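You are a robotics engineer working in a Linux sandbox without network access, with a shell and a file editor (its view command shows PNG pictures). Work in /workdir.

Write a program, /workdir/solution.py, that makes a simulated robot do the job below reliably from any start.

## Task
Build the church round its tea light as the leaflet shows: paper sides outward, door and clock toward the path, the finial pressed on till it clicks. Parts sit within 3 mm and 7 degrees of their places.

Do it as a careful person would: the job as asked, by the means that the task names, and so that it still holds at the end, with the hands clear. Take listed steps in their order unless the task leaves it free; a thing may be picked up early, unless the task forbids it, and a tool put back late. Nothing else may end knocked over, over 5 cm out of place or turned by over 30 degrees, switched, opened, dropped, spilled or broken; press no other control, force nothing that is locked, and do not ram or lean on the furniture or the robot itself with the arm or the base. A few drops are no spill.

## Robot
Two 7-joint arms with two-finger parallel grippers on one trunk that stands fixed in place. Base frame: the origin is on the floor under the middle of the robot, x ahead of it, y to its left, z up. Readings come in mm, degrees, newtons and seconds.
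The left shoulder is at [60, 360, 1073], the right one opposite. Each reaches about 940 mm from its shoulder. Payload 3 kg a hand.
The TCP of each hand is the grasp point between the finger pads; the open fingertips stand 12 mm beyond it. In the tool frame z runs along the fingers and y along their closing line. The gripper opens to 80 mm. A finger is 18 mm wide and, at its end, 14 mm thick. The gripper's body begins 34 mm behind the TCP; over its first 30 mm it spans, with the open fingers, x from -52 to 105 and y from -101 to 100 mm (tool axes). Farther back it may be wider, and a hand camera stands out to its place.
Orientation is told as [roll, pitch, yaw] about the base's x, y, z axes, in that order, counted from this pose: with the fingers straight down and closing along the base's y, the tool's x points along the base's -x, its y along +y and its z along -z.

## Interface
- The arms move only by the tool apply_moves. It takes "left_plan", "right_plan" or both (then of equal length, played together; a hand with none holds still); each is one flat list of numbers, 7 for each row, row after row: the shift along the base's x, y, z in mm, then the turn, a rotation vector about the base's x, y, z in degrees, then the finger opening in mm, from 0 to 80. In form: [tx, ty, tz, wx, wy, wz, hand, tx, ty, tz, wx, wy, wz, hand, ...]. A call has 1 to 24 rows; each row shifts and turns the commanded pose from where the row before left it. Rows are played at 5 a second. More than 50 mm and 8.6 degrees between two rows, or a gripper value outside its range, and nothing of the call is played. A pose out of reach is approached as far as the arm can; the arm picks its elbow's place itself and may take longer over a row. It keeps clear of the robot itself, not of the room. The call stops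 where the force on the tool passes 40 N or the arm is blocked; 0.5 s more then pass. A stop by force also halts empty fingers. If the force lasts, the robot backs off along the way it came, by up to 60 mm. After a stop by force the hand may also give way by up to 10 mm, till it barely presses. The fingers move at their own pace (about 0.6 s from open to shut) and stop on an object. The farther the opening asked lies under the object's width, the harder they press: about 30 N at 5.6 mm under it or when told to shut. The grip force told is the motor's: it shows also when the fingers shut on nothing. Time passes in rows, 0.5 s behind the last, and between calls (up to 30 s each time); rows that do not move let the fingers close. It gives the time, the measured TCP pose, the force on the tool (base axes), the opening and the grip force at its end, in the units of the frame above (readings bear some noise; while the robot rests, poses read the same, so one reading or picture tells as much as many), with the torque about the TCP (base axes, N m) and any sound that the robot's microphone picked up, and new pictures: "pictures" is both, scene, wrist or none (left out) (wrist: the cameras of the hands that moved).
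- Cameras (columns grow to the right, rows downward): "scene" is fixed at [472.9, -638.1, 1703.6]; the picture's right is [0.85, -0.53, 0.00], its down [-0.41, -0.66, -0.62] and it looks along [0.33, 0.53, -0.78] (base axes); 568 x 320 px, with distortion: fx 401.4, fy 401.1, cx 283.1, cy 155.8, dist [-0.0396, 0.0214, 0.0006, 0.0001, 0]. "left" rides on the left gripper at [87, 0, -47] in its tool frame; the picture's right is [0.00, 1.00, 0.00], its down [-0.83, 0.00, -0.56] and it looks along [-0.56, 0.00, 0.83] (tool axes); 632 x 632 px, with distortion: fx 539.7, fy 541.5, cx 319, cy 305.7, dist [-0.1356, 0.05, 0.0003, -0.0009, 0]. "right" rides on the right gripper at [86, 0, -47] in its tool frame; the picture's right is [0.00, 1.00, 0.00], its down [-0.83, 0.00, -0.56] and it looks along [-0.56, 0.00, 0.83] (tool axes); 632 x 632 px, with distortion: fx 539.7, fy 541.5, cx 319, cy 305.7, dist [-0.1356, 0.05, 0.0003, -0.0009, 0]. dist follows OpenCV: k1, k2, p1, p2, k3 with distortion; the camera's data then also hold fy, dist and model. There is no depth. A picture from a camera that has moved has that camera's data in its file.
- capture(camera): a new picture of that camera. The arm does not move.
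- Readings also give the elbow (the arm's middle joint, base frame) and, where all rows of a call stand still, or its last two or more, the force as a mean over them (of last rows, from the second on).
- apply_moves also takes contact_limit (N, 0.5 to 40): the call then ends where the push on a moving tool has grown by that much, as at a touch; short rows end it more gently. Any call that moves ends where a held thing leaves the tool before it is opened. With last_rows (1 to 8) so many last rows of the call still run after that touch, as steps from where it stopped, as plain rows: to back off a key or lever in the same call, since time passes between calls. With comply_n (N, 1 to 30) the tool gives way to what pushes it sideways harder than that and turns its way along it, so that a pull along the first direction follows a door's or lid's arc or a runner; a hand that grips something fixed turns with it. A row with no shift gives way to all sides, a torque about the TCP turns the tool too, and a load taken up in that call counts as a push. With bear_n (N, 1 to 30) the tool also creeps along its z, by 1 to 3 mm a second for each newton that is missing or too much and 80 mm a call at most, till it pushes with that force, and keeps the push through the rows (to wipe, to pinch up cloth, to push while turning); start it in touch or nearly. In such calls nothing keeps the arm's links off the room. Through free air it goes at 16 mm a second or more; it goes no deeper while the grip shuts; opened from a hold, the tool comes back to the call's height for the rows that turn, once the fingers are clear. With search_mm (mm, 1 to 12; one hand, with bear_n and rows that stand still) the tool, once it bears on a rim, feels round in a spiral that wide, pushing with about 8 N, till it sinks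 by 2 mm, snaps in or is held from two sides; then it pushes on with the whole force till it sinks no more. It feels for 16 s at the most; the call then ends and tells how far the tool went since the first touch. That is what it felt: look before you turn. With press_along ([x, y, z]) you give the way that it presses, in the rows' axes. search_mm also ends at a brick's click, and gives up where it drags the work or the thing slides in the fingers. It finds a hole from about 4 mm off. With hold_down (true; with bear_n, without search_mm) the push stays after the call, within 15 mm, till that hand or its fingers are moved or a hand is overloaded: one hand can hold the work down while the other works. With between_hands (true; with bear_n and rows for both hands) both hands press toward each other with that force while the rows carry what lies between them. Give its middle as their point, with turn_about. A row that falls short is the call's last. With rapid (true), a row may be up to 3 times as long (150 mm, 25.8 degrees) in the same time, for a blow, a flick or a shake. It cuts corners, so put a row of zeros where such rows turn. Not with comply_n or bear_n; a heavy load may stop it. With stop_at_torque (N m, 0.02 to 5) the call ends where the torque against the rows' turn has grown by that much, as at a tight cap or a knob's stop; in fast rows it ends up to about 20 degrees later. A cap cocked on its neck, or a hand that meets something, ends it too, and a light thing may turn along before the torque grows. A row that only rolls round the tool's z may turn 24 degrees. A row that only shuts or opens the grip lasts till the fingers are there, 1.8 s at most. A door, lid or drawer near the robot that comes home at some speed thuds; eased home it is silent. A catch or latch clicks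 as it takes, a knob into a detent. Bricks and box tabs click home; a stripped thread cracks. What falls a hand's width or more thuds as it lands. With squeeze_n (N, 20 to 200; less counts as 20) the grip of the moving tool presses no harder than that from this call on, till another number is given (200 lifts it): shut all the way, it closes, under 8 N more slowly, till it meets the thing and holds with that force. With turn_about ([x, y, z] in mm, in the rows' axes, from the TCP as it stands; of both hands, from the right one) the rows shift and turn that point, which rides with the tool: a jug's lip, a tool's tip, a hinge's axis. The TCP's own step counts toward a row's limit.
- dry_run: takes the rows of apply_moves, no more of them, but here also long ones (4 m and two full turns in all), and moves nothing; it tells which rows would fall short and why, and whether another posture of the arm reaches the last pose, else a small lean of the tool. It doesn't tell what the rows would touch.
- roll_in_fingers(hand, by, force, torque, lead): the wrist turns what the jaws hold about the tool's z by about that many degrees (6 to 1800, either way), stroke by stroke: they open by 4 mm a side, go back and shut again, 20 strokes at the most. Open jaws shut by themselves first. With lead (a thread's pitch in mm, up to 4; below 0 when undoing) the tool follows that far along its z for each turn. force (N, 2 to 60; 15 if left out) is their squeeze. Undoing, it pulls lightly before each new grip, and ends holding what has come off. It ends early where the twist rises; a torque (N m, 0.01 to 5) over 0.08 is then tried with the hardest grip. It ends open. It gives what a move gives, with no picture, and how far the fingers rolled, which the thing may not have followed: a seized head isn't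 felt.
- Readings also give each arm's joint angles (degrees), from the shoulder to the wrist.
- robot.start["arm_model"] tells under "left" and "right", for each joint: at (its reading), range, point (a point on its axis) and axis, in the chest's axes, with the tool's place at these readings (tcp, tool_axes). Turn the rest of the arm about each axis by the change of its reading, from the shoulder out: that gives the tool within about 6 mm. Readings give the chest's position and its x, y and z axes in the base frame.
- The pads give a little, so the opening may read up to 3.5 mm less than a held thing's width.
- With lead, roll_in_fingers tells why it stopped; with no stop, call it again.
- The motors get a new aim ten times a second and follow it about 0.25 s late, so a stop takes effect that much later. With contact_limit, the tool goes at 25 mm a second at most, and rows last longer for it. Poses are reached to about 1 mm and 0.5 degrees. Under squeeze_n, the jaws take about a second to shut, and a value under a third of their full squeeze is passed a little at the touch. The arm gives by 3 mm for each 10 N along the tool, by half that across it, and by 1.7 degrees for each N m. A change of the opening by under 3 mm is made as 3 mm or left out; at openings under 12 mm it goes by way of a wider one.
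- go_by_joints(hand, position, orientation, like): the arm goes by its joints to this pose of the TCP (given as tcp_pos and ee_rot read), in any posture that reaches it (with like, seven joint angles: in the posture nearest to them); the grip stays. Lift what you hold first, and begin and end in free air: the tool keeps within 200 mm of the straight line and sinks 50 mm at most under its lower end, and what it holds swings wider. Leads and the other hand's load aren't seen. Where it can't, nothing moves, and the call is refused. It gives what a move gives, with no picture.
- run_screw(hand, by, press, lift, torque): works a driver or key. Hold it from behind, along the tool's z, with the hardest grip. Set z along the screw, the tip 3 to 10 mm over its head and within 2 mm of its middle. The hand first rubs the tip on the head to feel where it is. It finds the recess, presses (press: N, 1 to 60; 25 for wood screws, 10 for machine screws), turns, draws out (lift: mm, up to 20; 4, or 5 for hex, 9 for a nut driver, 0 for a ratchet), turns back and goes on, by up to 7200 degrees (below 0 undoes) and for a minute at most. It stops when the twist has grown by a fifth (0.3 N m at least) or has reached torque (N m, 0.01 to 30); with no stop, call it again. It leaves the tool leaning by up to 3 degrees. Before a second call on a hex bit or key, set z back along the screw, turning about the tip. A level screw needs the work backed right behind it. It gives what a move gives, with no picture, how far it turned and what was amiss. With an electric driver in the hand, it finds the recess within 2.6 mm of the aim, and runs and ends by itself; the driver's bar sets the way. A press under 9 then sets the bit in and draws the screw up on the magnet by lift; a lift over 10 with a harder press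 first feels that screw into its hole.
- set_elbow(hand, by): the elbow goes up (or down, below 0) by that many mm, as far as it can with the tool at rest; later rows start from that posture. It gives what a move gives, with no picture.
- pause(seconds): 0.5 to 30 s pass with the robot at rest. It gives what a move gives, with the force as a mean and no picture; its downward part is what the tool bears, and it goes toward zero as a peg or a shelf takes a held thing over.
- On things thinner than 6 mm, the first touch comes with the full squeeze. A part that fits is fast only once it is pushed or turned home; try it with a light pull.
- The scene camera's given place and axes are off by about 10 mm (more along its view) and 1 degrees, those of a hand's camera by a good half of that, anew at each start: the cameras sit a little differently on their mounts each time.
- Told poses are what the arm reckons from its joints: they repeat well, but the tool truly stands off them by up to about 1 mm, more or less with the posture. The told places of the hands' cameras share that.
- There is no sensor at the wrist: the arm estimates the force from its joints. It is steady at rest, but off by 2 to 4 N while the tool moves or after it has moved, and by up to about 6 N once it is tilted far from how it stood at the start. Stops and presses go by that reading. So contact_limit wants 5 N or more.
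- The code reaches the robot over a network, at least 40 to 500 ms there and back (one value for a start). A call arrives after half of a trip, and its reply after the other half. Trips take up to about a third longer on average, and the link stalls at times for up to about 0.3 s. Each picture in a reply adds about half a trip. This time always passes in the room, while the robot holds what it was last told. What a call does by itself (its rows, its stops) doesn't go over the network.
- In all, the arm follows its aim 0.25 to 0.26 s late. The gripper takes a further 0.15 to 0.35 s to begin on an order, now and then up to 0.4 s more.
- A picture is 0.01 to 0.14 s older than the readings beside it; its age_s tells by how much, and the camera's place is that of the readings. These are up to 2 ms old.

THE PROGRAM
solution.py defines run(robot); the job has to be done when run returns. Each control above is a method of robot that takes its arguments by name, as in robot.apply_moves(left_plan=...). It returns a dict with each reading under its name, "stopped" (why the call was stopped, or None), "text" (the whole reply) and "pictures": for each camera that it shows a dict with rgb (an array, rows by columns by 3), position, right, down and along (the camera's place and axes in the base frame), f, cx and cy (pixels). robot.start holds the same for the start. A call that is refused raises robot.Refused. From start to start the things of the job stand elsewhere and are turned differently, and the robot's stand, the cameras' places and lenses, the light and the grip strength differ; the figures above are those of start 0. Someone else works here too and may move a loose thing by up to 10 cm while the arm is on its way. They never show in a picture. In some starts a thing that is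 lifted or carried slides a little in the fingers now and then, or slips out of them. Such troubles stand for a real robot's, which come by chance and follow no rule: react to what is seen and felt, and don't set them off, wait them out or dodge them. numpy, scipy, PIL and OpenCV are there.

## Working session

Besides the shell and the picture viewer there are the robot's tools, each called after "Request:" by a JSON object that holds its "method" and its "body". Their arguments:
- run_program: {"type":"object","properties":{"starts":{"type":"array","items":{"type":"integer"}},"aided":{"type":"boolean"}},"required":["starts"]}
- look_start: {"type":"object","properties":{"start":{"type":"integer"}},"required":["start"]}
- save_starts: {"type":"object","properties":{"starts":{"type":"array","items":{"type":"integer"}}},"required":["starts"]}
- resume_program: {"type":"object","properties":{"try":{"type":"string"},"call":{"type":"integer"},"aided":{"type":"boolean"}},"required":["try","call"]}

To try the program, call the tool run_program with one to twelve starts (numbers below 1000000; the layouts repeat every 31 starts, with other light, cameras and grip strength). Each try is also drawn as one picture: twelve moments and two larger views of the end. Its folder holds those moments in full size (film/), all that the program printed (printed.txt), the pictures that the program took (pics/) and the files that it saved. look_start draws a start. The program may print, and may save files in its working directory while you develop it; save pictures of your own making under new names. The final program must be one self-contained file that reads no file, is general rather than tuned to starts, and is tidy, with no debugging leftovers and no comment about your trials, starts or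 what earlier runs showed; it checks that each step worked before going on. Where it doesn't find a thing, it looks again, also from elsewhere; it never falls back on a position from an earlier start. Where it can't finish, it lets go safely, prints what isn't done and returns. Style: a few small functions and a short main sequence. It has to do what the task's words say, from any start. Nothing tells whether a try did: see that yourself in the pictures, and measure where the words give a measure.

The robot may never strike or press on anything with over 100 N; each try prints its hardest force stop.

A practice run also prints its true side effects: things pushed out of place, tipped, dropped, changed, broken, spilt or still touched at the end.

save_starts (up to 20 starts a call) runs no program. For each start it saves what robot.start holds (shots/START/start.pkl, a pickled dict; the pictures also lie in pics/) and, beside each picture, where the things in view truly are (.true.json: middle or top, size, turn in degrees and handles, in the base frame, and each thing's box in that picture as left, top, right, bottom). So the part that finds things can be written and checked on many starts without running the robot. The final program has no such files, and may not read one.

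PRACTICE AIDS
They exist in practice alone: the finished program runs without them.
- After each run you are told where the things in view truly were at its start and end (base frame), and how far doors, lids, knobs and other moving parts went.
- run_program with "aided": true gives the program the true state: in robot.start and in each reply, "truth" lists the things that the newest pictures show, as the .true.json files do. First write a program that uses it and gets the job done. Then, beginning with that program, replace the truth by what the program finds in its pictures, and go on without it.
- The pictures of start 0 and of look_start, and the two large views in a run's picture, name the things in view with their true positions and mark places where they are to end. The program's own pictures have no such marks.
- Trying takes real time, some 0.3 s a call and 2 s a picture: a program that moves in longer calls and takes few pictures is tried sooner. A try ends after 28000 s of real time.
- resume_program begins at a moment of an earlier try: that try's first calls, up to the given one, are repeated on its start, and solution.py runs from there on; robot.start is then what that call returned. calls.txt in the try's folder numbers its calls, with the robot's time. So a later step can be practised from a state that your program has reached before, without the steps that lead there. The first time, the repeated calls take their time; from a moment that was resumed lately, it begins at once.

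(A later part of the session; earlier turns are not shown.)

```bash
cd /workdir && cat src/p6_plan.py
```

```text
# ---------------------------------------------------------------- planning


class Room:
    """The heights of what stands on the table, on a 1 mm grid. What is clear of it is clear from above, too.
    Snags are the tool poses on the way to which the fingers have met something."""

    def __init__(self, table, placed, snags=()):
        solids = [(solid, T) for shape, T in placed for solid in shape.solids]
        corners = np.vstack([carry(T, solid.corners) for solid, T in solids] + [np.zeros(3)])[:, :2]
        self.origin = np.floor(corners.min(0)) - 40
        heights = np.full((np.ceil(corners.max(0)) + 40 - self.origin).astype(int), table, np.float32)
        for solid, T in solids:
            cells = carry(T, solid.corners)[:, :2] - self.origin
            (x0, y0), (x1, y1) = cells.min(0).astype(int), cells.max(0).astype(int) + 2
            a, b, c, d = (solid.planes @ inv(T)).T
            x, y = np.meshgrid(np.arange(x0, x1) + self.origin[0], np.arange(y0, y1) + self.origin[1], indexing="ij")
            z = (0.3 - a * x[..., None] - b * y[..., None] - d) / np.where(abs(c) < 1e-6, 1e-6, c)
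            top, bottom = z[..., c > -1e-6].min(2), z[..., c <= -1e-6].max(2)
            heights[x0:x1, y0:y1] = np.maximum(heights[x0:x1, y0:y1], np.where(top >= bottom, top, table))
        self.table, self.maps, self.snags = table, {0: heights}, snags

    def heights(self, points, margin):
        """The heights under points, with all things grown by the margin."""
        if margin not in self.maps:
            self.maps[margin] = cv2.dilate(self.maps[0], disc(margin)) + 0.7 * margin
        cells = np.rint(points[..., :2] - self.origin).astype(int).clip(0, np.array(self.maps[0].shape) - 1)
        return self.maps[margin][cells[..., 0], cells[..., 1]]

    def hits(self, points, margin):
        """Per row of points, whether one of them comes closer to something than the margin."""
        return (points[..., 2] < self.heights(points, margin)).any(-1)

    def crowding(self, tools, opening):
        """How tight the hand stands at each tool pose: 0 with room to spare, infinite where it would touch."""
        solids = hand_shape(round(opening)).solids
        fingers, body = spread(tools, skins(solids[:4], 3)), spread(tools, skins(solids[4:], 7))
        tight = self.hits(fingers, 3) + 1.0 * self.hits(body, 7) + self.hits(body, 15)
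        tight += body[..., 2].min(1) < self.table + 24
        for snag in self.snags:
            tight += 3 * (np.linalg.norm(tools - snag, axis=1)[:, 3] < 20) * (abs(tools[:, :, 1] @ snag[:, 1]) > 0.85)
        return np.where(self.hits(fingers, 1) | self.hits(body, 4), np.inf, 0.7 * tight)

    def blocks(self, arm, joints, margin):
        """In which postures the arm, its hand or its load come closer to something than the margin."""
        tools, links = arm.chain.outline(joints)
        points = skins(hand_shape(round(arm.opening)).solids, 10)
        if arm.load:
            points = np.vstack([points, carry(arm.hold, skins(arm.load.shape.solids, 8))])
        bumped = (abs(joints[:, None] - arm.bumps).max(2) < 10).any(1)
        return bumped | self.hits(spread(tools, points), margin) | self.hits(links, 15 if margin > 8 else 8)


def rate(arm, room, tools, opening, rise):
    """Per tool pose, the cost of coming down to it from the height rise, and the posture at that height."""
    cost, postures = np.full(len(tools), np.inf), np.zeros((len(tools), 7))
    stretch = np.linalg.norm(tools[:, :3, 3] - 200 * tools[:, :3, 2] - arm.chain.points[0], axis=1)
    index = np.flatnonzero((abs(tools[:, 2, 1]) < 0.75) & (stretch < 830) & (arm.side * tools[:, 1, 3] > -260))
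    cost[index] = room.crowding(tools[index], opening) + 8 * abs(tools[index, 2, 1])
    index = np.flatnonzero(cost < np.inf)
    if len(index):
        above = np.array([backed(tool, rise) for tool in tools[index]])
        high, strain = arm.chain.solve(above, lambda joints: room.hits(arm.chain.outline(joints)[1], 15))
        low, reached = arm.chain.follow(tools[index], high)
        reached &= ~room.hits(arm.chain.outline(low)[1], 15)
        cost[index] += np.where(reached, (strain + arm.chain.strain(low)) / 2, np.inf)
        postures[index] = high
    return cost, postures


def grasp_options(arm, room, choice, poses, spare, rise):
    """For each grip of a choice, on a part that counts as standing at any of the poses: the least cost,
    the tool pose and the posture above it."""
    tools = poses @ np.array([grip.pose for grip in choice])[:, None]
    cost, postures = rate(arm, room, tools.reshape(-1, 4, 4), min(80, choice[0].width + 2 * spare), rise)
    best = cost.reshape(len(tools), -1).argmin(1) + np.arange(len(tools)) * len(poses)
    return cost[best], tools.reshape(-1, 4, 4)[best], postures[best]


def clearing(arm, room, joints):
    """The lowest tool pose and posture straight above a posture in which the arm stands clear."""
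    tools = np.array([raised(arm.chain.forward(joints[None])[0][0], height) for height in range(0, 200, 10)])
    postures, reached = arm.chain.follow(tools, np.tile(joints, (len(tools), 1)))
    clear = reached & ~room.blocks(arm, postures, 12)
    best = clear.argmax() if clear.any() else max(0, reached.sum() - 1)
    return tools[best], postures[best]


def route(arm, room, goal):
    """Postures that lead the arm from where it stands to the goal posture, clear of the room."""
    def line(a, b):
        return np.linspace(a, b, int(abs(b - a).max() / 1.5) + 8)

    def leaves(a, b, margin):
        blocked = room.blocks(arm, line(a, b), margin)
        return not blocked[blocked.argmin():].any()

    def lifts(joints, margin):
        tool = arm.chain.forward(joints[None])[0][0]
        inward = unit((arm.chain.points[0] - tool[:3, 3]) * [1, 1, 0])
        ways = ((0, 0), (50, 0), (110, 0), (20, 70), (70, 70), (180, 30), (160, 150), (280, 100), (330, 250))
        targets = np.array([pose(up * UP + back * inward) @ tool for up, back in ways])
        postures = arm.chain.follow(targets, np.tile(joints, (len(ways), 1)))[0]
        return [(up + back, q) for (up, back), q in zip(ways, postures)
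                if up == 0 or (q[3] > min(40, joints[3]) and leaves(joints, q, 3) and leaves(joints, q, margin))]

    for margin, near in ((30, 8), (12, 8), (12, 3)):
        ends = lifts(goal, near)
        for _, a, b in sorted(((g + h, a, b) for g, a in lifts(arm.joints, near) for h, b in ends), key=first):
            way = line(a, b)
            heights = arm.chain.forward(way)[0][:, 2, 3]
            if heights.min() > min(heights[0], heights[-1]) - 40 and not room.blocks(arm, way, margin).any():
                return list(np.linspace(a, b, int(abs(b - a).max() / 60) + 2)) + [goal]
    raise Trouble("no free way for the arm")
```

```bash
cd /workdir && cat src/p8_carry.py
```

```text
# ---------------------------------------------------------------- planning a carry

Pick = collections.namedtuple("Pick", "arm grip start posture")
Put = collections.namedtuple("Put", "end posture seated")
NO_CARRY = (np.inf, None, None)
PICK_RISE = 65
TIPPING = 24


def depth_of(thing, seated):
    return thing.depth if seated else 12 * thing.flat


def picks(bench, room, thing, start, choice=None):
    """All ways to take a part that stands at a pose, by arm: their costs and the picks."""
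    choice, found = choice or thing.grips_at(start), {}
    for arm in (arm for arm in bench.arms if arm.calibrated):
        options = zip(choice, *grasp_options(arm, room, choice, start @ thing.turns, thing.spare, PICK_RISE))
        found[arm] = [(cost + grip.cost, Pick(arm, grip, tool @ inv(grip.pose), posture))
                      for grip, cost, tool, posture in options if cost < np.inf]
    return {arm: options for arm, options in found.items() if options}


def best_carry(room, thing, ways, end, seated):
    """The easiest of the ways to take a part that also brings it to a pose: its cost, the pick and the put."""
    best = NO_CARRY
    for arm, options in ways.items():
        costs, plans = zip(*options)
        choice, rise = [plan.grip for plan in plans], depth_of(thing, seated) + 15
        puts, tools, postures = grasp_options(arm, room, choice, end @ thing.turns, 3.5, rise)
        i = (puts + costs).argmin()
        best = min(best, (puts[i] + costs[i], plans[i], Put(tools[i] @ inv(choice[i].pose), postures[i], seated)),
                   key=first)
    return best


def stands(bench, room, thing, tip):
    """Free places where a part can be put, leaning by the angle tip: for a wall in the holder, else where
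    the kit lay or on the base."""
    if thing.flat:
        rest = thing.laid(pose(pitch=tip)) @ pose((0, 0, 16 * (tip != 0 and thing.shape is not WALL)))
        return [slot @ rest for slot in empty_slots(bench, thing)]
    places = [(a + b) / 2 for a in bench.places for b in bench.places if np.linalg.norm(a - b) < 200]
    places = list({tuple(np.rint(place[:2] / 35)): np.r_[place[:2], bench.table] for place in places}.values())
    places += [carry(bench.base.T, (x, y, 20)) for x in (-98, 98) for y in (20, 50) if tip == 0]
    back = unit(np.cross(thing.last[:3, 2], UP)) * (lean(thing.last) - tip)
    rest = thing.laid(twist(np.r_[0, 0, 0, back]) @ thing.last)
    yaws = range(0, 360 if tip else 360 // len(thing.turns), 45)
    poses = np.array([pose(place, yaw=yaw) @ rest for place in places for yaw in yaws])
    return list(poses[~room.hits(spread(raised(poses, 11), skins(thing.shape.solids, 8)), 14)])


def stand_tips(thing):
    """The angles at which a part may be put down. One that lay can be laid again or, if squat, left to tip upright."""
    if lean(thing.last) < 40:
        return (0,)
    return (0, *thing.tips[:1 + thing.flat]) + (TIPPING,) * (thing.shape in (TEA_LIGHT, CLOCK, BELFRY))


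def awkwardness(bench, thing, points):
    """How hard it is to grip at points: for the things that tower near them, and for being far from the arms."""
    tops = np.vstack([carry(T, skins(shape.solids, 8)) for shape, T in bench.standing(thing)])
    steep = [max((tops[:, 2] - bench.table) / (np.hypot(*(tops - point)[:, :2].T) + 20)) for point in points]
    far = np.min([np.linalg.norm(points - arm.chain.points[0], axis=1) for arm in bench.arms if arm.calibrated], 0)
    return steep + (far - 740).clip(0) / 60


def direct_carry(bench, thing, seat):
    """The carry straight to a part's seat."""
    room = bench.room(thing)
    return best_carry(room, thing, picks(bench, room, thing, thing.T), seat, True)


def staged_carry(bench, thing, seat):
    """The carry to a stand from which another grip can take the part on to its seat."""
    room, best, followed = bench.room(thing), NO_CARRY, 0
    ways = picks(bench, room, thing, thing.T)
    options = [stand for tip in stand_tips(thing) for stand in stands(bench, room, thing, tip)]
    for tried, stand in enumerate(sorted(options, key=lambda T: gap(T, thing.T)[0] + gap(T, seat)[0])):
        cost, pick_plan, put_plan = best_carry(room, thing, ways, stand, False)
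        if cost < best[0]:
            cost += best_carry(room, thing, picks(bench, room, thing, stand), seat, True)[0]
            best, followed = min(best, (cost, pick_plan, put_plan), key=first), followed + 1
        if best[0] < 2 + tried / 2 or followed > 40:
            break
    return best


def easing_carry(bench, thing, _):
    """The carry to a stand where a part leans less or has more room, though the way on is not yet known."""
    room = bench.room(thing)
    ways = picks(bench, room, thing, thing.T)
    options = [thing.T] + [stand for tip in stand_tips(thing) for stand in stands(bench, room, thing, tip)]
    middles, heads = spread(np.array(options), thing.shape.middle + np.outer((0, 70), UP)).transpose(1, 0, 2)
    badness = (awkwardness(bench, thing, middles) + awkwardness(bench, thing, heads)) / 2
    badness += np.array([lean(T) for T in options]) / 20
    better = [options[i] for i in badness.argsort() if badness[i] < badness[0] - 0.4]
    carries = (best_carry(room, thing, ways, stand, False) for stand in better)
    return next((plan for plan in carries if plan[0] < np.inf), NO_CARRY)


def plan_carry(bench, thing):
    """The next pick and put for a part, if any. It changes places with its like, if that one is easier to bring."""
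    twins = [part for part in bench.parts if part.shape is thing.shape and not part.done]
    for cramped in (False, True):
        thing.cramped = cramped
        for planner in [direct_carry] * (not thing.unsure) + [staged_carry] + [easing_carry] * cramped:
            cost, pick_plan, put_plan, twin = min(
                ((*planner(bench, twin, bench.base.T @ thing.seat), twin) for twin in twins), key=first)
            if cost < np.inf:
                note("plan", thing.name, arm=pick_plan.arm.name[0].upper() if thing.cramped else pick_plan.arm.name[0], cost=cost, tilt=round(180 - lean(pick_plan.grip.pose)), via=not put_plan.seated)
                thing.T, twin.T, thing.on, twin.on = twin.T, thing.T, twin.on, thing.on
                thing.last, twin.last = twin.last, thing.last
                return pick_plan, put_plan
    return None


def plan_put(bench, arm, due, seat_first):
    """A put for the load as it is held now: on a stand or, if it is due there, into its seat."""
    thing, room, seat = arm.load, bench.room(), [None] * due
    for tip in (*seat, *stand_tips(thing)) if seat_first else (*stand_tips(thing), *seat):
        ends = [bench.base.T @ thing.seat] if tip is None else stands(bench, room, thing, tip)
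        ends = (np.reshape(ends, (-1, 1, 4, 4)) @ thing.turns).reshape(-1, 4, 4)
        ends = ends[abs((ends @ inv(arm.hold))[:, 2, 1]) < 0.45]
        cost, postures = rate(arm, room, ends @ inv(arm.hold), arm.opening + 7, depth_of(thing, tip is None) + 15)
        cost += np.linalg.norm(ends[:, :3, 3] - thing.middle, axis=1) / 100
        note("replan", thing.name, cost=cost.min(initial=np.inf), tip=str(tip))
        if cost.min(initial=np.inf) < np.inf:
            return Put(ends[cost.argmin()], postures[cost.argmin()], tip is None)
    raise Trouble("there is no place to put it")


# ---------------------------------------------------------------- holding

SHOW = pose((450, 0, 1290)) @ DOWN


def squared(tool, T, hold):
    """How a part that is seen at T sits in the fingers, which let it differ from hold only in the pads' plane."""
    return twist(untwist(inv(tool) @ T @ inv(hold)) * [1, 0, 1, 0, 1, 0]) @ hold


def fit_hold(arm, view, span):
    """The hold within span of the known one that best explains a picture, and the share of edges that was found."""
    shape, pivot, starts = arm.load.gauge, inv(arm.hold), [arm.tool @ arm.hold]
    fingers = [(hand_shape(round(arm.opening), False), arm.tool)]
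    if span:
        guesses = [arm.tool @ twist(step) @ arm.hold for step in grid((span, 0, span, 0, 40, 0), (8, 1, 8, 1, 10, 1))]
        twists = grid((4, 0, 4, 0, 5, 0), (1, 1, 1, 1, 2.5, 1))
        starts += search([view], shape, guesses, pivot, twists, 2, fingers, 5, shape is TREE_FOOT)
    T, share = best_fit([view], shape, starts, pivot, (3, 0.5, 3, 0.2, 3, 0.2), fingers)
    note("hold", arm.load.name, [view], shape, T, fingers, share=share, step=untwist(inv(arm.tool) @ T @ pivot)[[0, 2, 4]])
    return squared(arm.tool, T, arm.hold), share


def watch_hold(arm, view):
    """Follow a slide of the load by the hand's own camera, which sees walls only edge-on and not all trees' feet."""
    thing, edge_on = arm.load, arm.opening < 10
    if thing.shape is TREE and len(view.edges(TREE_FOOT, arm.tool @ arm.hold)[0]) < 70:
        return
    hold, share = fit_hold(arm, view, 0)
    if share < 0.62 and not edge_on:
        hold, share = max((hold, share + 0.1), fit_hold(arm, view, 8), key=lambda pair: pair[1])
    off = max(gap(inv(hold), inv(arm.hold)))
    if share < (0.72 * 0.85 ** thing.misses if edge_on else 0.45) or off > (5 if edge_on else 7):
        thing.misses += edge_on
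        raise Trouble("it has slid in the fingers")
    if share > 0.6 and off > (2.2 if thing.shape is TREE else 1) and not edge_on:
        arm.hold = hold


def measure_hold(bench, arm):
    """Measure how the load sits in the fingers; a wall or a tree is shown to the other hand's camera.
    Gives whether the hold is still a sure one."""
    watcher = bench.other(arm)
    if watcher.calibrated and (arm.opening < 10 or arm.load.shape is TREE):
        travel(bench, arm, posture_of(arm, SHOW))
        sight = sights(carry(arm.tool @ arm.hold, arm.load.shape.middle), 290, [-50], [-90 * watcher.side])[0]
        watcher.parked = False
        swing_over(watcher, bench.airspace(), posture_of(watcher, sight))
        view = watcher.look()
    else:
        view = arm.look()
    hold, share = fit_hold(arm, view, 24 if arm.load.flat else 16 if arm.load.shape is TREE else 8)
    keep("shown", arm, view, bench)
    seen, slide = share > (0.55 if arm.load.flat else 0.4), gap(inv(hold), inv(arm.hold))
    if seen and max(slide) > 1.5:
        arm.hold = hold
    return seen and slide[0] < 10


# ---------------------------------------------------------------- taking up a wall that lies flat

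WITHDRAWN = pose((0, 0, -55))


def edge_pick(bench, thing):
    """The easiest pick of a lying wall by its edges, if there is one."""
    if thing.shape is WALL and all(arm.calibrated for arm in bench.arms):
        ways = picks(bench, bench.room(thing), thing, thing.T, EDGE_GRIPS)
        return min(sum(ways.values(), [(np.inf, None)]), key=first)[1]
    return None


def meetings(giver, grip):
    """Poses in the air for a load, at which the giving hand and one in a grip slant apart, each to its own side."""
    away, other = -inv(giver.hold)[:3, 2], -grip.pose[:3, 2]
    up, left = unit(away + other), unit(away - other) * giver.side
    middle = inv(frame(giver.load.shape.middle, [np.cross(left, up), left, up]))
    return np.array([pose(SHOW[:3, 3], pitch=pitch, yaw=yaw) @ middle for pitch in (0, -30) for yaw in (0, -25, 25)])


def plan_hand_over(bench, giver):
    """The other hand's grip for taking over the load, and the postures of the giver and of that hand."""
    taker, room, options = bench.other(giver), bench.airspace(), []
    held, hand = [(hand_shape(80), inv(giver.hold))], skins(hand_shape(30).solids, 5)
    for grip in giver.load.grips + RESCUE_GRIPS[WALL]:
        if clearance(carry(grip.pose, hand), held).min() > 12:
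            poses = meetings(giver, grip)
            giving, there = rate(giver, room, poses @ inv(giver.hold), 80, 0)
            taking, near = rate(taker, room, poses @ grip.pose @ WITHDRAWN, 30, 0)
            taking[~taker.chain.follow(poses @ grip.pose, near)[1]] = np.inf
            options += zip(giving + taking + 2 * grip.cost - lean(grip.pose) / 30, [grip] * len(poses), there, near)
    cost, *plan = min(options, key=first, default=(np.inf,))
    note("meet", "", cost=cost, n=len(options))
    if cost == np.inf:
        raise Trouble("the hands cannot meet", weight=5)
    return plan


def hand_over(bench, giver):
    """Let the other hand take by its faces the wall that the giver holds by its edges."""
    taker, wall, (grip, there, near) = bench.other(giver), giver.load, plan_hand_over(bench, giver)
    travel(bench, giver, there)
    taker.parked = False
    swing_over(taker, bench.airspace(), near, 30)
    T = giver.tool @ giver.hold
    taker.descend(T @ grip.pose)
    taker.set_grip(0)
    note("taken", wall.name, opening=taker.opening, force=taker.reply[taker.name + "_contact_force"])
    if not -4 < taker.opening - grip.width < 2:
        taker.set_grip(30)
        raise Trouble("the other hand did not close on it", weight=3)
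    taker.load, taker.hold, giver.load = wall, squared(taker.tool, T, inv(grip.pose)), None
    giver.set_grip(80)
    giver.go(giver.aim @ WITHDRAWN, 10)


# ---------------------------------------------------------------- pushing a part that no grip can reach

PUSHERS = np.array([pose(pitch=tilt, yaw=yaw) @ DOWN for tilt in (0, -22, 22, -45, 45) for yaw in range(0, 360, 20)])


def free_slides(bench, thing, points):
    """The shifts by which a part's points can slide without nearing the table's edge, the most helpful first."""
    known = np.vstack([carry(T, shape.corners) for shape, T in bench.standing(thing)] + bench.places)
    shifts = np.vstack([circle(length, 0) for length in (35, 70, 105)])
    swept = points + np.linspace(0.3, 1, 12)[:, None, None, None] * shifts[:, None]
    free = (bench.room(thing).heights(swept, 0) < points[:, 2] + 4).all((0, 2))
    free &= Solid([(x, y, z) for x, y, _ in known for z in (0, 2000)]).distance(thing.middle + shifts) < 0
    badness = awkwardness(bench, thing, thing.middle + shifts) + np.linalg.norm(shifts, axis=1) / 300
    return shifts[free][badness[free].argsort()]


def plan_push(bench, thing, level):
    """The arm, its posture above the start, the tool's start and the shift of the most helpful push
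    with the fingertips at a level, if there is one."""
    points, room, clear = carry(thing.T, skins(thing.shape.solids, 4)), bench.room(), bench.room(thing)
    fingers = spread(PUSHERS, skins(hand_shape(0, False).solids, 3))
    rise = level - fingers[..., 2].min(1)
    low = fingers[..., 2] + rise[:, None] < points[:, 2].max() + 2
    for shift in free_slides(bench, thing, points):
        way, tools = unit(shift), PUSHERS.copy()
        back = np.where(low, fingers @ way, -99).max(1) - ((points - thing.middle) @ way).min() + 3
        tips = thing.middle * [1, 1, 0] - np.outer(back, way) + np.outer(rise, UP)
        tools[:, :3, 3] = tips - np.outer(8 * PUSHERS[:, :3, 2] @ np.cross(UP, way), np.cross(UP, way))
        for arm in sorted((arm for arm in bench.arms if arm.calibrated), key=lambda arm: arm.parked):
            cost, postures = rate(arm, room, tools, 0, PICK_RISE)
            for share in (0.33, 0.67, 1):
                cost[cost < np.inf] += rate(arm, clear, pose(share * shift) @ tools[cost < np.inf], 0, 0)[0]
            if cost.min() < np.inf:
                return arm, postures[cost.argmin()], tools[cost.argmin()], shift
    return None


def push_aside(bench, thing):
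    """Slide a part to a freer place with the shut fingers. It then has to be looked for."""
    heights = carry(thing.T, thing.shape.corners)[:, 2]
    low, high = heights.min() + 3, heights.max() - 8
    levels = [low] + [level for level in (bench.table + 23, high) if low + 4 < level <= high]
    plan = next(filter(None, (plan_push(bench, thing, level) for level in levels)), None)
    if not plan:
        raise Lost("it is out of reach", thing, weight=4)
    arm, posture, tool, shift = plan
    note("push", thing.name, arm=arm.name, shift=shift, tilt=180 - lean(tool))
    travel(bench, arm, posture, 0)
    thing.lost = True
    arm.descend(tool)
    thing.last = pose(shift) @ thing.T
    arm.go(pose(shift) @ tool, 4, contact_limit=8)
    arm.go(pose(-4 * unit(shift)) @ arm.aim)
    arm.go(backed(arm.aim, PICK_RISE))
    raise Lost("it is out of reach", thing, weight=2)


# ---------------------------------------------------------------- picking and putting

NEAR_MISSES = (0, 2, -2, 4, -4)


def pick(bench, thing, plan):
    """Measure a part from above, take it and lift it."""
    arm, turn, hold, low = plan.arm, inv(thing.T) @ plan.start, inv(plan.grip.pose), carry(thing.T, 25 * UP)
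    views = look_from(bench, slant(low), low, 210) if thing.shape is TREE else []
    travel(bench, arm, plan.posture, plan.grip.width + 2 * thing.spare)
    views.append(arm.look())
    keep("pick", arm, views[-1], bench, thing)
    refit(bench, bench.holder if thing.on is bench.holder else thing, views, 10, 0.36 if thing.shape is TREE else 0.7)
    take_stock(bench, views, thing)
    if any(part.lost for part in bench.parts):
        raise Trouble("a part has been moved")
    tool = thing.T @ turn @ plan.grip.pose
    if not all(arm.move(backed(tool, height), 5, contact_limit=8) for height in (45, 6, 0)):
        bench.snags.append(tool)
        raise Lost("the fingers met something", thing, thing.on or thing)
    arm.set_grip(0)
    note("grip", thing.name, opening=arm.opening)
    if not -4 < arm.opening - plan.grip.width < 2:
        raise Lost("the fingers did not close on it", thing, thing.on or thing)
    arm.load, arm.hold = thing, squared(arm.tool, thing.T @ turn, hold)
    thing.T, thing.on = None, None
    arm.go(raised(tool, PICK_RISE), 10)


def push_down(arm, level):
    """Go down gently till the tool is at a level or gets no farther; gives how far short it came to rest."""
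    short = np.inf
    for _ in range(4):
        arm.move(raised(arm.aim, level - 2.5 - arm.aim[2, 3]), 3, contact_limit=7)
        before, short = short, arm.tool[2, 3] - level
        note("down", "", short=short, push=arm.push, stop=bool(arm.reply["stopped"]))
        if short < 2 or before - short < 0.7:
            break
    return short


def lower(arm, tool, depth):
    """Line the load up over the mouth of its place, feel through that, and go on till it is depth deep;
    gives how far short it came to rest."""
    for height in (9, 6, 4, 3, 3, 3, 3):
        arm.descend(raised(tool, depth + height))
        if height < 5 and np.linalg.norm(((arm.tool - tool) @ arm.hold)[:2, 3]) < 0.45:
            break
    free = arm.push
    for _ in range(16):
        arm.move(raised(arm.aim, -1), 2)
        if arm.tool[2, 3] < tool[2, 3] + depth - 4:
            note("mouth", "", tries=_, push=arm.push - free)
            return push_down(arm, tool[2, 3])
        if arm.push > free + 6.5:
            break
    note("rim", "", deep=tool[2, 3] + depth - arm.tool[2, 3], push=arm.push - free)
    return max(arm.tool[2, 3] - tool[2, 3], depth - 4)


def insert(bench, arm, plan):
    """Measure the load's place and lower the load into it, feeling round it on a miss; gives the part's pose."""
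    thing, depth = arm.load, depth_of(arm.load, plan.seated)
    anchor = bench.named(thing.anchor) if plan.seated else bench.holder
    place = inv(anchor.T) @ plan.end
    for miss in NEAR_MISSES[:5 if thing.shape is TREE else 3]:
        view = arm.look()
        keep("hover", arm, view, bench)
        watch_hold(arm, view)
        refit(bench, anchor, [view], 4, 0.55)
        end = anchor.T @ place
        tool = pose(miss * np.cross(arm.tool[:3, 1], UP)) @ end @ inv(arm.hold)
        short = lower(arm, tool, depth)
        if short < min(5 + depth / 10, depth - 4.5):
            return end
        if short > depth + 2.5:
            break
        arm.go(raised(arm.aim, tool[2, 3] + depth + 15 - arm.aim[2, 3]), 5)
    raise Trouble("it does not go in")


def press(arm, floor, clicks):
    """Push down by small steps till the push is hard, the tool has sunk to the floor, or, which gives True,
    more than so many clicks have been heard."""
    for _ in range(24):
        if arm.clicks > clicks or arm.push > 28 or arm.tool[2, 3] < floor:
            break
        arm.move(raised(arm.aim, -1), 1)
        note("press", "", over=arm.tool[2, 3] - floor, push=arm.push, clicks=arm.clicks)
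    arm.move(raised(arm.aim, max(0, arm.push) / 5), 2)
    return arm.clicks > clicks


def let_go(arm):
    arm.load = None
    arm.set_grip(arm.opening + 9)
    arm.go(raised(arm.aim, 45), 10)


def put(bench, arm, plan):
    """Bring the load to its seat or to a stand, let it go, and see that it stands there."""
    thing, end = arm.load, plan.end
    travel(bench, arm, plan.posture)
    clicks = arm.clicks
    if plan.seated or thing.flat:
        end = insert(bench, arm, plan)
    else:
        push_down(arm, (end @ inv(arm.hold))[2, 3] - 2)
    if thing.shape is FINIAL and plan.seated:
        bench.clicked = press(arm, (end @ inv(arm.hold))[2, 3] - 2, clicks)
    bench.shift(thing, end)
    thing.on = bench.base if plan.seated else bench.holder if thing.flat else None
    let_go(arm)
    view = arm.look()
    keep("placed", arm, view, bench, thing)
    thing.lost = thing.unsure or abs(lean(end) - TIPPING) < 5
    if plan.seated:
        thing.done = settled(bench, thing, [view])


def press_home(bench, finial):
    """Press the finial on with the shut fingers, their tips or their sides, till it clicks."""
    ways = [pose((0, 6, 42)) @ DOWN] + [pose((0, 6, 40), pitch=tilt) @ DOWN for tilt in (-90, 90)]
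    tools, options = (finial.T @ finial.turns[:, None] @ np.array(ways)).reshape(-1, 4, 4), []
    for arm in (arm for arm in bench.arms if arm.calibrated):
        cost, postures = rate(arm, bench.room(finial), tools, 0, 25)
        options.append((cost.min() + arm.parked, arm, tools[cost.argmin()], postures[cost.argmin()]))
    cost, arm, tool, posture = min(options, key=first)
    if cost == np.inf:
        raise Trouble("its top is out of reach")
    travel(bench, arm, posture, 0)
    clicks = arm.clicks
    arm.move(raised(tool, 1), 2, contact_limit=8)
    bench.clicked = press(arm, tool[2, 3] - 3, clicks)
    arm.go(raised(arm.aim, 25), 10)
```

```bash
cd /workdir && cat src/p7_bench.py
```

```text
# ---------------------------------------------------------------- the things on the table

Grip = collections.namedtuple("Grip", "pose width cost")
UPRIGHT = [np.eye(4)]
HALF_TURNS = [pose(), pose(yaw=180)]


def grips(width, height, tilts, yaws=(0,), out=0.0, y=0.0, cost=0.0):
    """Tool poses on a part. The wrist leans away from the camera for a positive tilt, and out shifts it that way."""
    return [Grip(pose((0, y, 0), yaw=yaw) @ pose((np.copysign(out, tilt), 0, height), pitch=tilt) @ DOWN,
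                 width, cost + (tilt / 60) ** 2) for yaw in yaws for tilt in tilts]


def corner_grips(width, outline, inset, yaws=(0,)):
    """Grips from all sides on two like faces, with the TCP inset from the corners of their outline."""
    corners = np.array([(x, 0, z) for x, z in outline], float)
    outs = unit(unit(corners - np.roll(corners, 1, 0)) + unit(corners - np.roll(corners, -1, 0)))
    tools = [pose(corner - inset * out, pitch=np.degrees(np.arctan2(out[0], out[2])) + tilt) @ DOWN
             for corner, out in zip(corners, outs) for tilt in (-45, -22, 0, 22, 45)]
    return [Grip(pose(yaw=yaw) @ tool @ turn, width, 1) for yaw in yaws for tool in tools for turn in HALF_TURNS]


def edge_grips(places, tilts, depths):
    """Grips across the long edges of a wall that lies on either face, with the fingertips depths under its middle."""
    sides = [pose((x, 0, 33), roll=roll) @ turn for x in places for roll in (-90, 90) for turn in HALF_TURNS]
    rises = 12 * np.cos(np.radians(tilts)) + 9 * abs(np.sin(np.radians(tilts)))
    return [Grip(side @ pose((rise - depth) * UP, pitch=tilt) @ DOWN, 66, abs(side[0, 3]) / 40 + abs(tilt) / 15 - depth)
            for side in sides for rise, tilt in zip(rises, tilts) for depth in depths]


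EDGE_GRIPS = edge_grips((-39, -26, -13, 0, 13, 26, 39), (0, -15, 15, -30, 30), (0, 1, 2, 3, 4.5))
RESCUE_GRIPS = {WALL: corner_grips(6, OBLONG, 14), BLUE_GABLE: corner_grips(6, GABLE, 14),
                DOOR_GABLE: corner_grips(6, GABLE, 14), ROOF: [], TEA_LIGHT: corner_grips(38, oblong(9, 0, 18), 2),
                CLOCK: corner_grips(34, oblong(17, 0, 30), 6, (0, 90)), BELFRY: corner_grips(34, oblong(17, 0, 40), 6),
                SPIRE: corner_grips(34, oblong(17, 0, 16.6), 7), FINIAL: corner_grips(19, oblong(7, 12, 24), 0),
                TREE: corner_grips(36, oblong(6, 24, 46), 0)}


class Thing:
    """Something on the table. Its pose T is None while it is unknown or in a hand; on is what it rides on.
    A part goes depth deep into its seat, a pose on the base, which is measured on the thing named anchor.
    Tips are the angles by which it leans once it has fallen over. Its gauge is the part of it that has crisp edges.
    It is cramped where no usual grip will do, and unsure while it is not known which of its sides is the front."""

    def __init__(self, name, shape, turns=1, grips=(), seat=None, depth=8, anchor="base", tips=()):
        self.name, self.shape, self.grips, self.tips = name, shape, grips, tips
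        self.seat, self.depth, self.anchor = seat, depth, anchor
        self.turns = np.array([pose(yaw=360 * i / turns) for i in range(turns)])
        self.alike = 4 if shape is CLOCK else turns
        self.gauge = TREE_FOOT if shape is TREE else shape
        self.flat = shape in WALLS
        self.cramped, self.unsure = False, False
        self.T, self.on, self.last, self.lost, self.done, self.misses = None, None, None, False, False, 0

    @property
    def middle(self):
        """Where its middle was last."""
        return carry(self.last, self.shape.middle)

    def laid(self, turn):
        """An orientation, placed so that the thing rests on the level 0 with its middle over the origin."""
        return pose(-np.r_[carry(turn, self.shape.middle)[:2], carry(turn, self.shape.corners)[:, 2].min()]) @ turn

    def falls(self):
        """The orientations in which it may come down."""
        return [pose(yaw=yaw) @ pose(pitch=tip)
                for tip in (0, *self.tips) for yaw in range(0, 360 if tip else 360 // self.alike, 15)]

    def grips_at(self, T):
        """The grips to choose from when it lies at T."""
        return self.grips + (RESCUE_GRIPS[self.shape] if self.cramped or (self.flat and lean(T) > 8) else [])

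    @property
    def spare(self):
        """The room that each open finger keeps from it."""
        return 4 if self.cramped else 5 if self.flat else 8


def kit():
    """The parts in the leaflet's order."""
    two, four, tilts, steep = (0, 180), (0, 90, 180, 270), (0, -15, 15, -30, 30, 45), (-45, -60, 60, -75, 75, -90, 90)
    light = grips(38, 21.5, (0,)) + grips(38, 23, tilts[1:]) + grips(38, 12, steep + (-120, 120), out=2, cost=2)
    wall = (grips(6, 57, (0, -15, 15), two) + grips(6, 61, (-30, 30), two, 27.5) + grips(6, 60, (-40, 40), two, 24)
            + grips(6, 60, (50,), two, 21))
    gable = grips(6, 98, tilts[:5], two) + grips(6, 92, (-45, -38, 38, 45, 52, 60), two, 10)
    clock = grips(34, 19, tilts, four) + grips(34, 19, steep, four, 3, cost=1)
    belfry = grips(34, 38, tilts) + grips(34, 33, steep, out=3, cost=1)
    spire = (grips(34, 17, (-30, 30, 35, 40, 45), out=9)
             + grips(34, 16, (-62, -75, 77, -90, 90, -107, 107), out=4, cost=1))
    finial = grips(19, 18, (-90, -75, -60, -45, -20, 20, 45), out=6.5)
    tree = grips(36, 48, (-35, 35), out=3) + grips(36, 44, (-40, 40, -45, 45, 50)) + grips(36, 38, steep[1:], cost=2)
    return [
        Thing("tea light", TEA_LIGHT, 24, light, pose((0, 0, 13)), tips=(90, 136)),
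        Thing("first window wall", WALL, 1, wall, pose((48, 0, 20), yaw=90), 62, tips=(-90, 90)),
        Thing("second window wall", WALL, 1, wall, pose((-48, 0, 20), yaw=-90), 62, tips=(-90, 90)),
        Thing("blue window gable", BLUE_GABLE, 1, gable, pose((0, 52, 20), yaw=180), 62, tips=(-90, 90, -135, 135)),
        Thing("red door gable", DOOR_GABLE, 1, gable, pose((0, -52, 20)), 62, tips=(-90, 90, -135, 135)),
        Thing("roof", ROOF, 1, grips(34, 75, tilts, (90, 270), y=STUB), pose((0, 0, 85)), 12),
        Thing("clock block", CLOCK, 1, clock, pose((0, STUB, 168)), anchor="roof", tips=(90,)),
        Thing("belfry", BELFRY, 4, belfry, pose((0, STUB, 198)), anchor="clock block", tips=(90,)),
        Thing("spire", SPIRE, 4, spire, pose((0, STUB, 238)), anchor="belfry", tips=(107,)),
        Thing("finial", FINIAL, 24, finial, pose((0, STUB, 293)), anchor="spire", tips=(94,)),
        Thing("first tree", TREE, 24, tree, pose((98, -30, 13)), tips=(71, 22, 45)),
        Thing("second tree", TREE, 24, tree, pose((-98, -30, 13)), tips=(71, 22, 45))]


class Bench:
    """The arms, and all that is known of the table."""

    def __init__(self, robot):
        self.arms = [Arm(robot, "right"), Arm(robot, "left")]
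        self.parts, self.base, self.holder = kit(), Thing("base", BASE), Thing("wall holder", HOLDER)
        self.things = [self.base, self.holder] + self.parts
        self.table, self.lookouts, self.places, self.snags, self.clicked = 1000.0, {}, [], [], False

    def named(self, name):
        return next(thing for thing in self.things if thing.name == name)

    def other(self, arm):
        return self.arms[arm is self.arms[0]]

    def standing(self, *but):
        return [(thing.shape, thing.T) for thing in self.things if thing.T is not None and thing not in but]

    def around(self, *but):
        """All that may hide something in a picture."""
        return self.standing(*but) + [(arm.load.shape, arm.tool @ arm.hold) for arm in self.arms if arm.load]

    def riders(self, thing):
        return [rider for rider in self.things if rider.on is thing and rider.T is not None]

    def whole(self, thing):
        """A thing's shape with all that rides on it. At first the holder is taken to be full."""
        if thing is self.holder and thing.T is None:
            return HOLDER.bearing([(WALL, pose((0, y, 6))) for y in SLOTS])
        return thing.shape.bearing([(rider.shape, inv(thing.T) @ rider.T) for rider in self.riders(thing)])

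    def room(self, *but):
        return Room(self.table, self.standing(*but), self.snags)

    def airspace(self):
        """The room for travel, in which the whole table counts as crowded with things of unknown place."""
        return Room(self.table + 125, self.standing())

    def shift(self, thing, T):
        """Note a thing's new pose; what rides on it goes along."""
        for rider in self.riders(thing):
            rider.T = rider.last = T @ inv(thing.T) @ rider.T
        thing.T, thing.last, thing.lost = T, T, False


# ---------------------------------------------------------------- moving about and looking

LOOKOUT = pose((560, 0, 1300), pitch=8) @ DOWN
EYE = np.array([[87.0, 0, -47]])


def posture_of(arm, tool):
    return arm.chain.solve(tool[None])[0][0]


def swing_over(arm, room, posture, opening=None):
    """Go up till the hand is clear, set the fingers, swing over, and come down into the posture."""
    above = clearing(arm, room, arm.joints)[0][2, 3] - arm.chain.forward(arm.joints[None])[0][0, 2, 3]
    if above > 1:
        arm.go(raised(arm.aim, above))
    if opening is not None:
        arm.set_grip(opening)
    for step in route(arm, room, clearing(arm, room, posture)[1]):
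        arm.swing(step)
    goal = arm.chain.forward(posture[None])[0][0]
    if gap(arm.tool, goal)[0] > 4:
        arm.descend(goal)


def park(bench, arm):
    if not arm.parked:
        swing_over(arm, bench.airspace(), posture_of(arm, pose((330, arm.side * 520, 1300)) @ DOWN))
        arm.parked = True


def travel(bench, arm, posture, opening=None):
    """Bring one arm into a posture, with the other one out of its way."""
    park(bench, bench.other(arm))
    arm.parked = False
    swing_over(arm, bench.airspace(), posture, opening)


def look_along(bench, bearing):
    """The picture from high up along a bearing, in degrees from straight ahead."""
    if bearing not in bench.lookouts:
        arm = bench.arms[bearing > 0]
        travel(bench, arm, posture_of(arm, pose(yaw=bearing) @ LOOKOUT))
        bench.lookouts[bearing] = arm.look()
    return bench.lookouts[bearing]


def sights(point, distance, tilts=(0, -25, 25), yaws=range(0, 360, 20)):
    """Tool poses from which the hand's camera looks at a point."""
    back = pose((0.56 * distance - 87, 0, 47 - 0.83 * distance))
    return np.array([pose(point, 0, tilt, yaw) @ DOWN @ back for tilt in tilts for yaw in yaws])


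def look_at(bench, point, distance, worth):
    """A picture of a point, from the place in reach that the function worth rates best; none if there is none."""
    tools, room, options = sights(point, distance), bench.airspace(), []
    worths = np.array([worth(eye) for eye in spread(tools, EYE)[:, 0]])
    for arm in (arm for arm in bench.arms if arm.calibrated):
        cost, postures = rate(arm, room, tools, 80, 0)
        cost += arm.parked + 3 * bool(arm.load) - 6 * worths + np.where(room.blocks(arm, postures, 12), np.inf, 0)
        options.append((cost.min(), arm, postures[cost.argmin()]))
    cost, arm, posture = min(options, key=first)
    if cost == np.inf:
        return []
    travel(bench, arm, posture, None if arm.load else 80)
    return [arm.look()]


def look_from(bench, side, point, distance):
    return look_at(bench, point, distance, lambda eye: unit(eye - point) @ unit(side))


def slant(point):
    """The side from which the robot sees a point at half a right angle."""
    return UP - unit(point * [1, 1, 0])


# ---------------------------------------------------------------- the survey

TIP = np.array([10.0, 0, 3])


def find_base(bench):
    for bearing in (-8, -28, -48, -68, 8, 28, 48, 68):
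        view = look_along(bench, bearing)
        middle = view.ground([view.centre], 900)[0]
        for level in (0, 30, -30, 60, -60):
            for merit, T in find([view], BASE, UPRIGHT, 1, middle + level * UP, 300, [], 1, rise=15):
                note("base", "base", [view], BASE, T, [], share=merit)
                if merit > 0.6 and view.inside(view.project(T[None, :3, 3]), 130)[0]:
                    bench.base.T, bench.table = T, T[2, 3]
                    return
    raise Trouble("the church's base is nowhere to be seen")


def find_leaflets(bench, views):
    """Note the boards that stand behind the work, leaning away from the robot."""
    centre = bench.base.T[:3, 3]
    bench.things = [thing for thing in bench.things if thing.shape is not LEAFLET]
    for merit, T in find(views, LEAFLET, UPRIGHT, 1, centre, 700, bench.standing(), 5, 1):
        away = unit(T[:2, 3] - centre[:2]) + unit(T[:2, 3])
        note("leaflet", "", merit=merit, at=T[:2, 3], facing=T[:2, 1] @ unit(away), parts=likeness(views, LEAFLET, T, bench.standing()))
        if merit > 0.48 and T[:2, 1] @ unit(away) > 0.7:
            bench.things.append(Thing("leaflet", LEAFLET))
            bench.things[-1].T = T


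def base_in(view, T):
    """The base's pose in the frame of a camera that has not been measured yet."""
    pivot, twists = pose(BASE.middle), grid((25, 25, 20, 0, 0, 3), (2.5, 2.5, 4, 1, 1, 1.5))
    starts = search([view], BASE, [T], pivot, twists, 3)
    T, share = best_fit([view], BASE, starts, pivot, (3, 3, 3, 1, 1, 1), (), (8, 6, 4, 3, 2, 2))
    note("cal", "base", [view], BASE, T, [], share=share)
    return inv(view.camera) @ T


def tips_in(view, opening):
    """The point between the fingertips in the camera's frame, and the share of their edges that was found."""
    shape, view.blinds = tip_shape(opening), []
    start = search([view], shape, [view.tool], pose(TIP), grid((2, 2, 2, 0, 0, 0), 0.25), 1.5, (), 1)[0]
    T, share = fit([view], shape, start, pose(TIP), (3, 3, 3, 0.2, 0.2, 0.2), (), (4, 3, 2, 2))
    note("tips", "tips", [view], shape, T, [], share=share)
    return carry(inv(view.camera) @ T, TIP), share


def adjust_mount(bench, arm, views, bases, tips):
    """Set the camera's mount and the base's pose so that all that was seen agrees; False if it cannot."""
    def unpack(x):
        return arm.mount @ twist(x[:6]), bench.base.T @ twist(np.r_[x[6:9], 0, 0, x[9]])

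    def misses(x):
        mount, T = unpack(x)
        rows = [untwist(inv(T) @ view.tool @ mount @ seen) * [1, 1, 1, 3, 3, 3] for view, seen in zip(views, bases)]
        rows += [2 * (carry(mount, tip) - TIP) for tip in tips]
        return np.concatenate(rows + [x[:6] / 30, [x[8] * bench.other(arm).calibrated]])

    result = least_squares(misses, np.zeros(10), loss="soft_l1")
    note("mount", arm.name, x=result.x, worst=abs(result.fun[:-7]).max())
    if abs(result.fun[:-7]).max() > 3:
        return False
    arm.mount[:], bench.base.T = unpack(result.x)
    bench.table = bench.base.T[2, 3]
    return True


def calibrate(bench, arm):
    """Measure how the hand's camera sits on its mount, on the base from several sides and on the fingertips."""
    tools = sights(bench.base.T[:3, 3] + 40 * UP, 280)
    cost, postures = rate(arm, bench.airspace(), tools, 80, 0)
    if (cost < 2).sum() < 6:
        return
    chosen, views = [cost.argmin()], []
    for _ in range(3):
        novelty = np.min([np.linalg.norm((tools - tools[i])[:, :3, :3] * [1, 0, 3], axis=(1, 2)) for i in chosen], 0)
        chosen.append(np.where(cost < 2, novelty - 0.3 * cost, -9).argmax())
    for i in sorted(chosen, key=lambda i: postures[i, 6]):
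        travel(bench, arm, postures[i], None if views else 44)
        views.append(arm.look())
    bases = [base_in(view, bench.base.T) for view in views]
    if adjust_mount(bench, arm, views, bases, []):
        tips = [tips_in(view, arm.opening) for view in views]
        adjust_mount(bench, arm, views, bases, [tip for tip, share in tips if share > 0.6])
        arm.calibrated = True


def identify(bench, thing, poses, views):
    """Among poses of a painted part, the one at which its painting shows, else one that is not ruled out."""
    others, mark, thing.unsure = bench.around(thing), thing.shape.marks[-1], False
    for attempt in range(6):
        scores = [painted(views, thing.shape, T, others) for T in poses]
        left = [T for T, score in zip(poses, scores) if not 0 <= score < 0.15]
        note("identify", thing.name, scores=scores)
        if max(scores) > 0.38 or len(left) < 2:
            return left[0] if len(left) == 1 else poses[np.argmax(scores)]
        T = sorted(left, key=lambda T: -T[:2, 1] @ T[:2, 3])[attempt % len(left)]
        views = views + look_at(bench, carry(T, mark.middle), 240 + 25 * attempt, lambda eye: unhidden(
            eye, facing(eye, thing.shape, T), others).sum() / len(thing.shape.dots[mark.paint]))
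    if thing.flat:
        raise Trouble(f"the front of the {thing.name} is not to be seen")
    thing.unsure = True
    return left[0]


def empty_slots(bench, thing):
    taken = [carry(inv(bench.holder.T) @ T, shape.middle) for shape, T in bench.standing(thing, bench.holder)]
    free = [slot for slot in SLOTS if all(abs(x) > 60 or abs(y - slot) > 16 for x, y, _ in taken)]
    return [bench.holder.T @ pose((0, slot, 6)) @ turn for slot in free for turn in HALF_TURNS]


def across_slots(views, shape, T, others):
    """The best fit of the holder near T, which may have caught the other edges of the thin walls."""
    near = best_views(views, carry(T, shape.middle), others) or views
    return max((judge(near, shape, T @ pose((0, y, 0)), others) for y in range(-12, 13, 3)), key=first)


def seek(bench, thing, views, centre, radius, least):
    """Find a thing in pictures with a least merit, near a point or, for a wall, in the holder."""
    others = bench.around(thing, *bench.riders(thing))
    if thing.flat:
        slot = identify(bench, thing, empty_slots(bench, thing), views)
        near = best_views(views, carry(slot, thing.shape.middle), others)
        merit, T = locate(near, thing.shape, [slot], others, (4, 0, 0, 0, 0, 0), (2, 0.3, 0.3, 0.01, 0.01, 0.3))
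        along = (inv(slot) @ T)[0, 3]
        found = [(merit, slot @ pose((along if abs(along) > 2 else 0, 0, 0)))]
    else:
        rests = [thing.laid(pose(pitch=94))] * (thing.shape is FINIAL) + UPRIGHT
        found = find(views, bench.whole(thing), rests, thing.alike, np.r_[centre[:2], bench.table], radius, others, 9)
        found = [(merit, T) for merit, T in found if apart(thing.shape, T, others)]
    if thing is bench.holder and found:
        found = [across_slots(views, bench.whole(thing), found[0][1], others)]
    note("seek", thing.name, share=found[0][0] if found else 0, rest=[m for m, _ in found[1:2]])
    merit, T = found[0] if found else (0, None)
    if merit < (0.45 if thing.flat or thing is bench.holder else least):
        thing.last = T if merit > 0.45 else thing.last
        return False
    if thing.shape is CLOCK:
        T = identify(bench, thing, [T @ pose(yaw=yaw) for yaw in (0, 90, 180, 270)], views)
    bench.shift(thing, T)
    thing.on = bench.holder if thing.flat else None
    return True


def round_base(bench):
    places = [(330, 0), (-330, 0), (250, 170), (-250, 170), (450, 100), (-450, 100), (250, -70), (-250, -70)]
    return [carry(bench.base.T, (x, y, 0)) for x, y in places]


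def hunt(bench, thing):
    """Look for a thing that stands as the kit was laid out: where it was last, then all round the base."""
    points = round_base(bench)
    if thing.flat or thing.last is not None:
        last = np.r_[(bench.holder if thing.flat else thing).middle[:2], bench.table]
        points = [last] * 2 + sorted(points, key=lambda point: np.linalg.norm(point - last))[:0 if thing.flat else 8]
    for i, point in enumerate(points):
        views = look_from(bench, slant(point) if i % 2 else UP, point, 390)
        if views and thing.flat:
            seek(bench, bench.holder, views, point, 260, 0.58)
        if views and seek(bench, thing, views, point, 260, 0.58):
            return
    raise Trouble(f"the {thing.name} is nowhere to be seen")


def look_round(bench, point, distance, bearings):
    """Pictures of a point from several sides, counted in degrees from the robot's."""
    return [view for yaw in bearings for view in look_from(bench, carry(pose(yaw=yaw), slant(point)), point, distance)]


def take_stock(bench, views, *but):
    """Count those loose parts as lost that are not where the pictures should show them."""
    for part in bench.parts:
        if part.T is not None and part.on is None and not part.lost and part not in but:
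            near, others = [view for view in views if gap(view.camera, part.T)[0] < 520], bench.around(part)
            shown = min(1, likeness(near, part.shape, part.T, others)[2] / 0.4)
            if shown > (0.99 if part.shape is TREE else 0.35):
                merit = locate(near, part.shape, [part.T], others, (4, 4, 0, 0, 0, 3))[0] / shown
                part.lost = merit < (0.27 if part.shape is TREE else 0.52) * 0.85 ** part.misses
                part.misses += part.lost
                note("gone" if part.lost else "stock", part.name, who=part.name, n=len(near), shown=shown, merit=merit, lost=bool(part.lost))


def retrieve(bench, part):
    """Look for a part that may have fallen and lie anyhow: where it was last, round there, then all round the base."""
    def best_pose(radius):
        if part.flat:
            return rummage_wall(views, part.shape, point * [1, 1, 0] + bench.table * UP, radius, room, others)
        return rummage(views, part.shape, part.falls(), point, radius, room, others)

    last = np.r_[part.middle[:2], bench.table]
    ring = sorted(np.array(circle(200, 0, count=6)) + last, key=lambda point: -point[0])
    for point in [last] + ring + round_base(bench):
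        views = look_round(bench, point + 15 * UP, 350, (-80, 0, 80))
        take_stock(bench, views)
        astray = [other for other in bench.parts if other.lost]
        room, others = bench.room(*astray), bench.around(*astray)
        merit, T = best_pose(140) if views else (0, None)
        note("rummage", part.name, views[:1], part.shape, T, others, share=merit)
        if merit > (0.42 if part.shape is TREE else 0.55):
            point = carry(T, part.shape.middle)
            views = best_views(views, point, others, 2) + look_round(bench, point, 260, (-45, 130))
            merit, T = best_pose(22)
            note("closer", part.name, views[-1:], part.shape, T, others, share=merit, lean=lean(T), at=T[:3, 3])
            if merit > (0.55 if part.shape is TREE else 0.7):
                if part.shape is WALL:
                    T = max(T, T @ pose((0, 0, 66), pitch=180), key=lambda T: T[:3, 2] @ part.last[:3, 2] + 3 * T[2, 2])
                fronts = [T @ pose(yaw=yaw) for yaw in range(0, 360, 180 if part.flat else 90)]
                bench.shift(part, identify(bench, part, fronts, views) if part.shape.marks else T)
                part.on = None
                return
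    raise Trouble(f"the {part.name} is nowhere to be seen", weight=5)


def survey(bench):
    """Find the base, measure both cameras on it, and find all the rest."""
    for arm in bench.arms:
        arm.go(raised(arm.tool, LOOKOUT[2, 3] - arm.tool[2, 3]), 30)
    find_base(bench)
    bearing = np.degrees(np.arctan2(bench.base.T[1, 3], bench.base.T[0, 3]))
    views = [look_along(bench, side * b) for side in (-1, 1) for b in range(8, 90, 20) if abs(side * b - bearing) < 38]
    find_leaflets(bench, views)
    for arm in bench.arms[::-1]:
        calibrate(bench, arm)
    if not any(arm.calibrated for arm in bench.arms):
        raise Trouble("no camera could be measured")
    bench.shift(bench.base, bench.base.T)
    find_leaflets(bench, views)
    order = [HOLDER, WALL, DOOR_GABLE, BLUE_GABLE, ROOF, SPIRE, BELFRY, TEA_LIGHT, FINIAL, CLOCK, TREE]
    for thing in sorted([bench.holder] + bench.parts, key=lambda thing: order.index(thing.shape)):
        if not seek(bench, thing, views, bench.base.T[:3, 3], 540, 0.65):
            hunt(bench, thing)
    bench.places = [part.T[:3, 3] for part in bench.parts]


# ---------------------------------------------------------------- measuring anew


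def measure(bench, thing, views, span, rise=0):
    """The best pose of a thing within span of where it was, and how well its edges and its paints show there."""
    shape, pivot, others = thing.gauge, level_pivot(thing.gauge, thing.T), bench.around(thing)
    if thing is bench.holder:
        shape, others = bench.whole(thing), bench.around(thing, *bench.riders(thing))
    turn = 0 if len(thing.turns) > 4 and lean(thing.T) < 20 else min(2 * span, 40 * span / np.ptp(shape.corners))
    starts = search(views, shape, [thing.T], pivot, grid((span, span, rise, 0, 0, turn), (1, 1, 2, 1, 1, 2)), 2, others)
    T, share = best_fit(views, shape, [thing.T] + starts, pivot, LEVEL, others)
    paint = likeness(views, shape, T, others)[0]
    note("measure", thing.name, views, shape, T, others, share=share, paint=paint, step=gap(thing.T, T))
    return T, share, paint


def refit(bench, thing, views, span, least):
    """Measure a thing anew. It is lost if less than a least share of its edges shows; each miss asks for less."""
    if thing.shape is TREE:
        share, T = locate(views, TREE, [thing.T], bench.around(thing), (span, span, 0, 0, 0, 0))
        note("tree", thing.name, views, TREE, T, [], share=share, step=gap(thing.T, T))
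    else:
        T, share, _ = measure(bench, thing, views, span)
    if share < least * 0.85 ** thing.misses:
        thing.misses += 1
        raise Lost(f"the {thing.name} is not where it was", thing, thing.on or thing)
    bench.shift(thing, T)


def settled(bench, thing, views):
    """Whether a part stands where it was put. Doubt is met with more pictures."""
    middle, seen = carry(thing.T, thing.shape.middle), []
    outward = unit((middle - bench.base.T[:3, 3]) * [1, 1, 0])
    for side in (slant(middle) + outward, UP + outward, None):
        if views:
            for span in (0, 4):
                T, share, paint = measure(bench, thing, views, span, 2 * span)
                seen.append((share + paint - 0.4 * (thing.shape is TREE), T))
                if seen[-1][0] > 1.1 and gap(T, thing.T)[0] < 3.5:
                    return True
        views = [] if side is None else look_from(bench, side, middle, 260)
    merit, T = max(seen, key=first, default=(0, thing.T))
    bench.shift(thing, T)
    thing.lost = merit < 1.1
    return False
```

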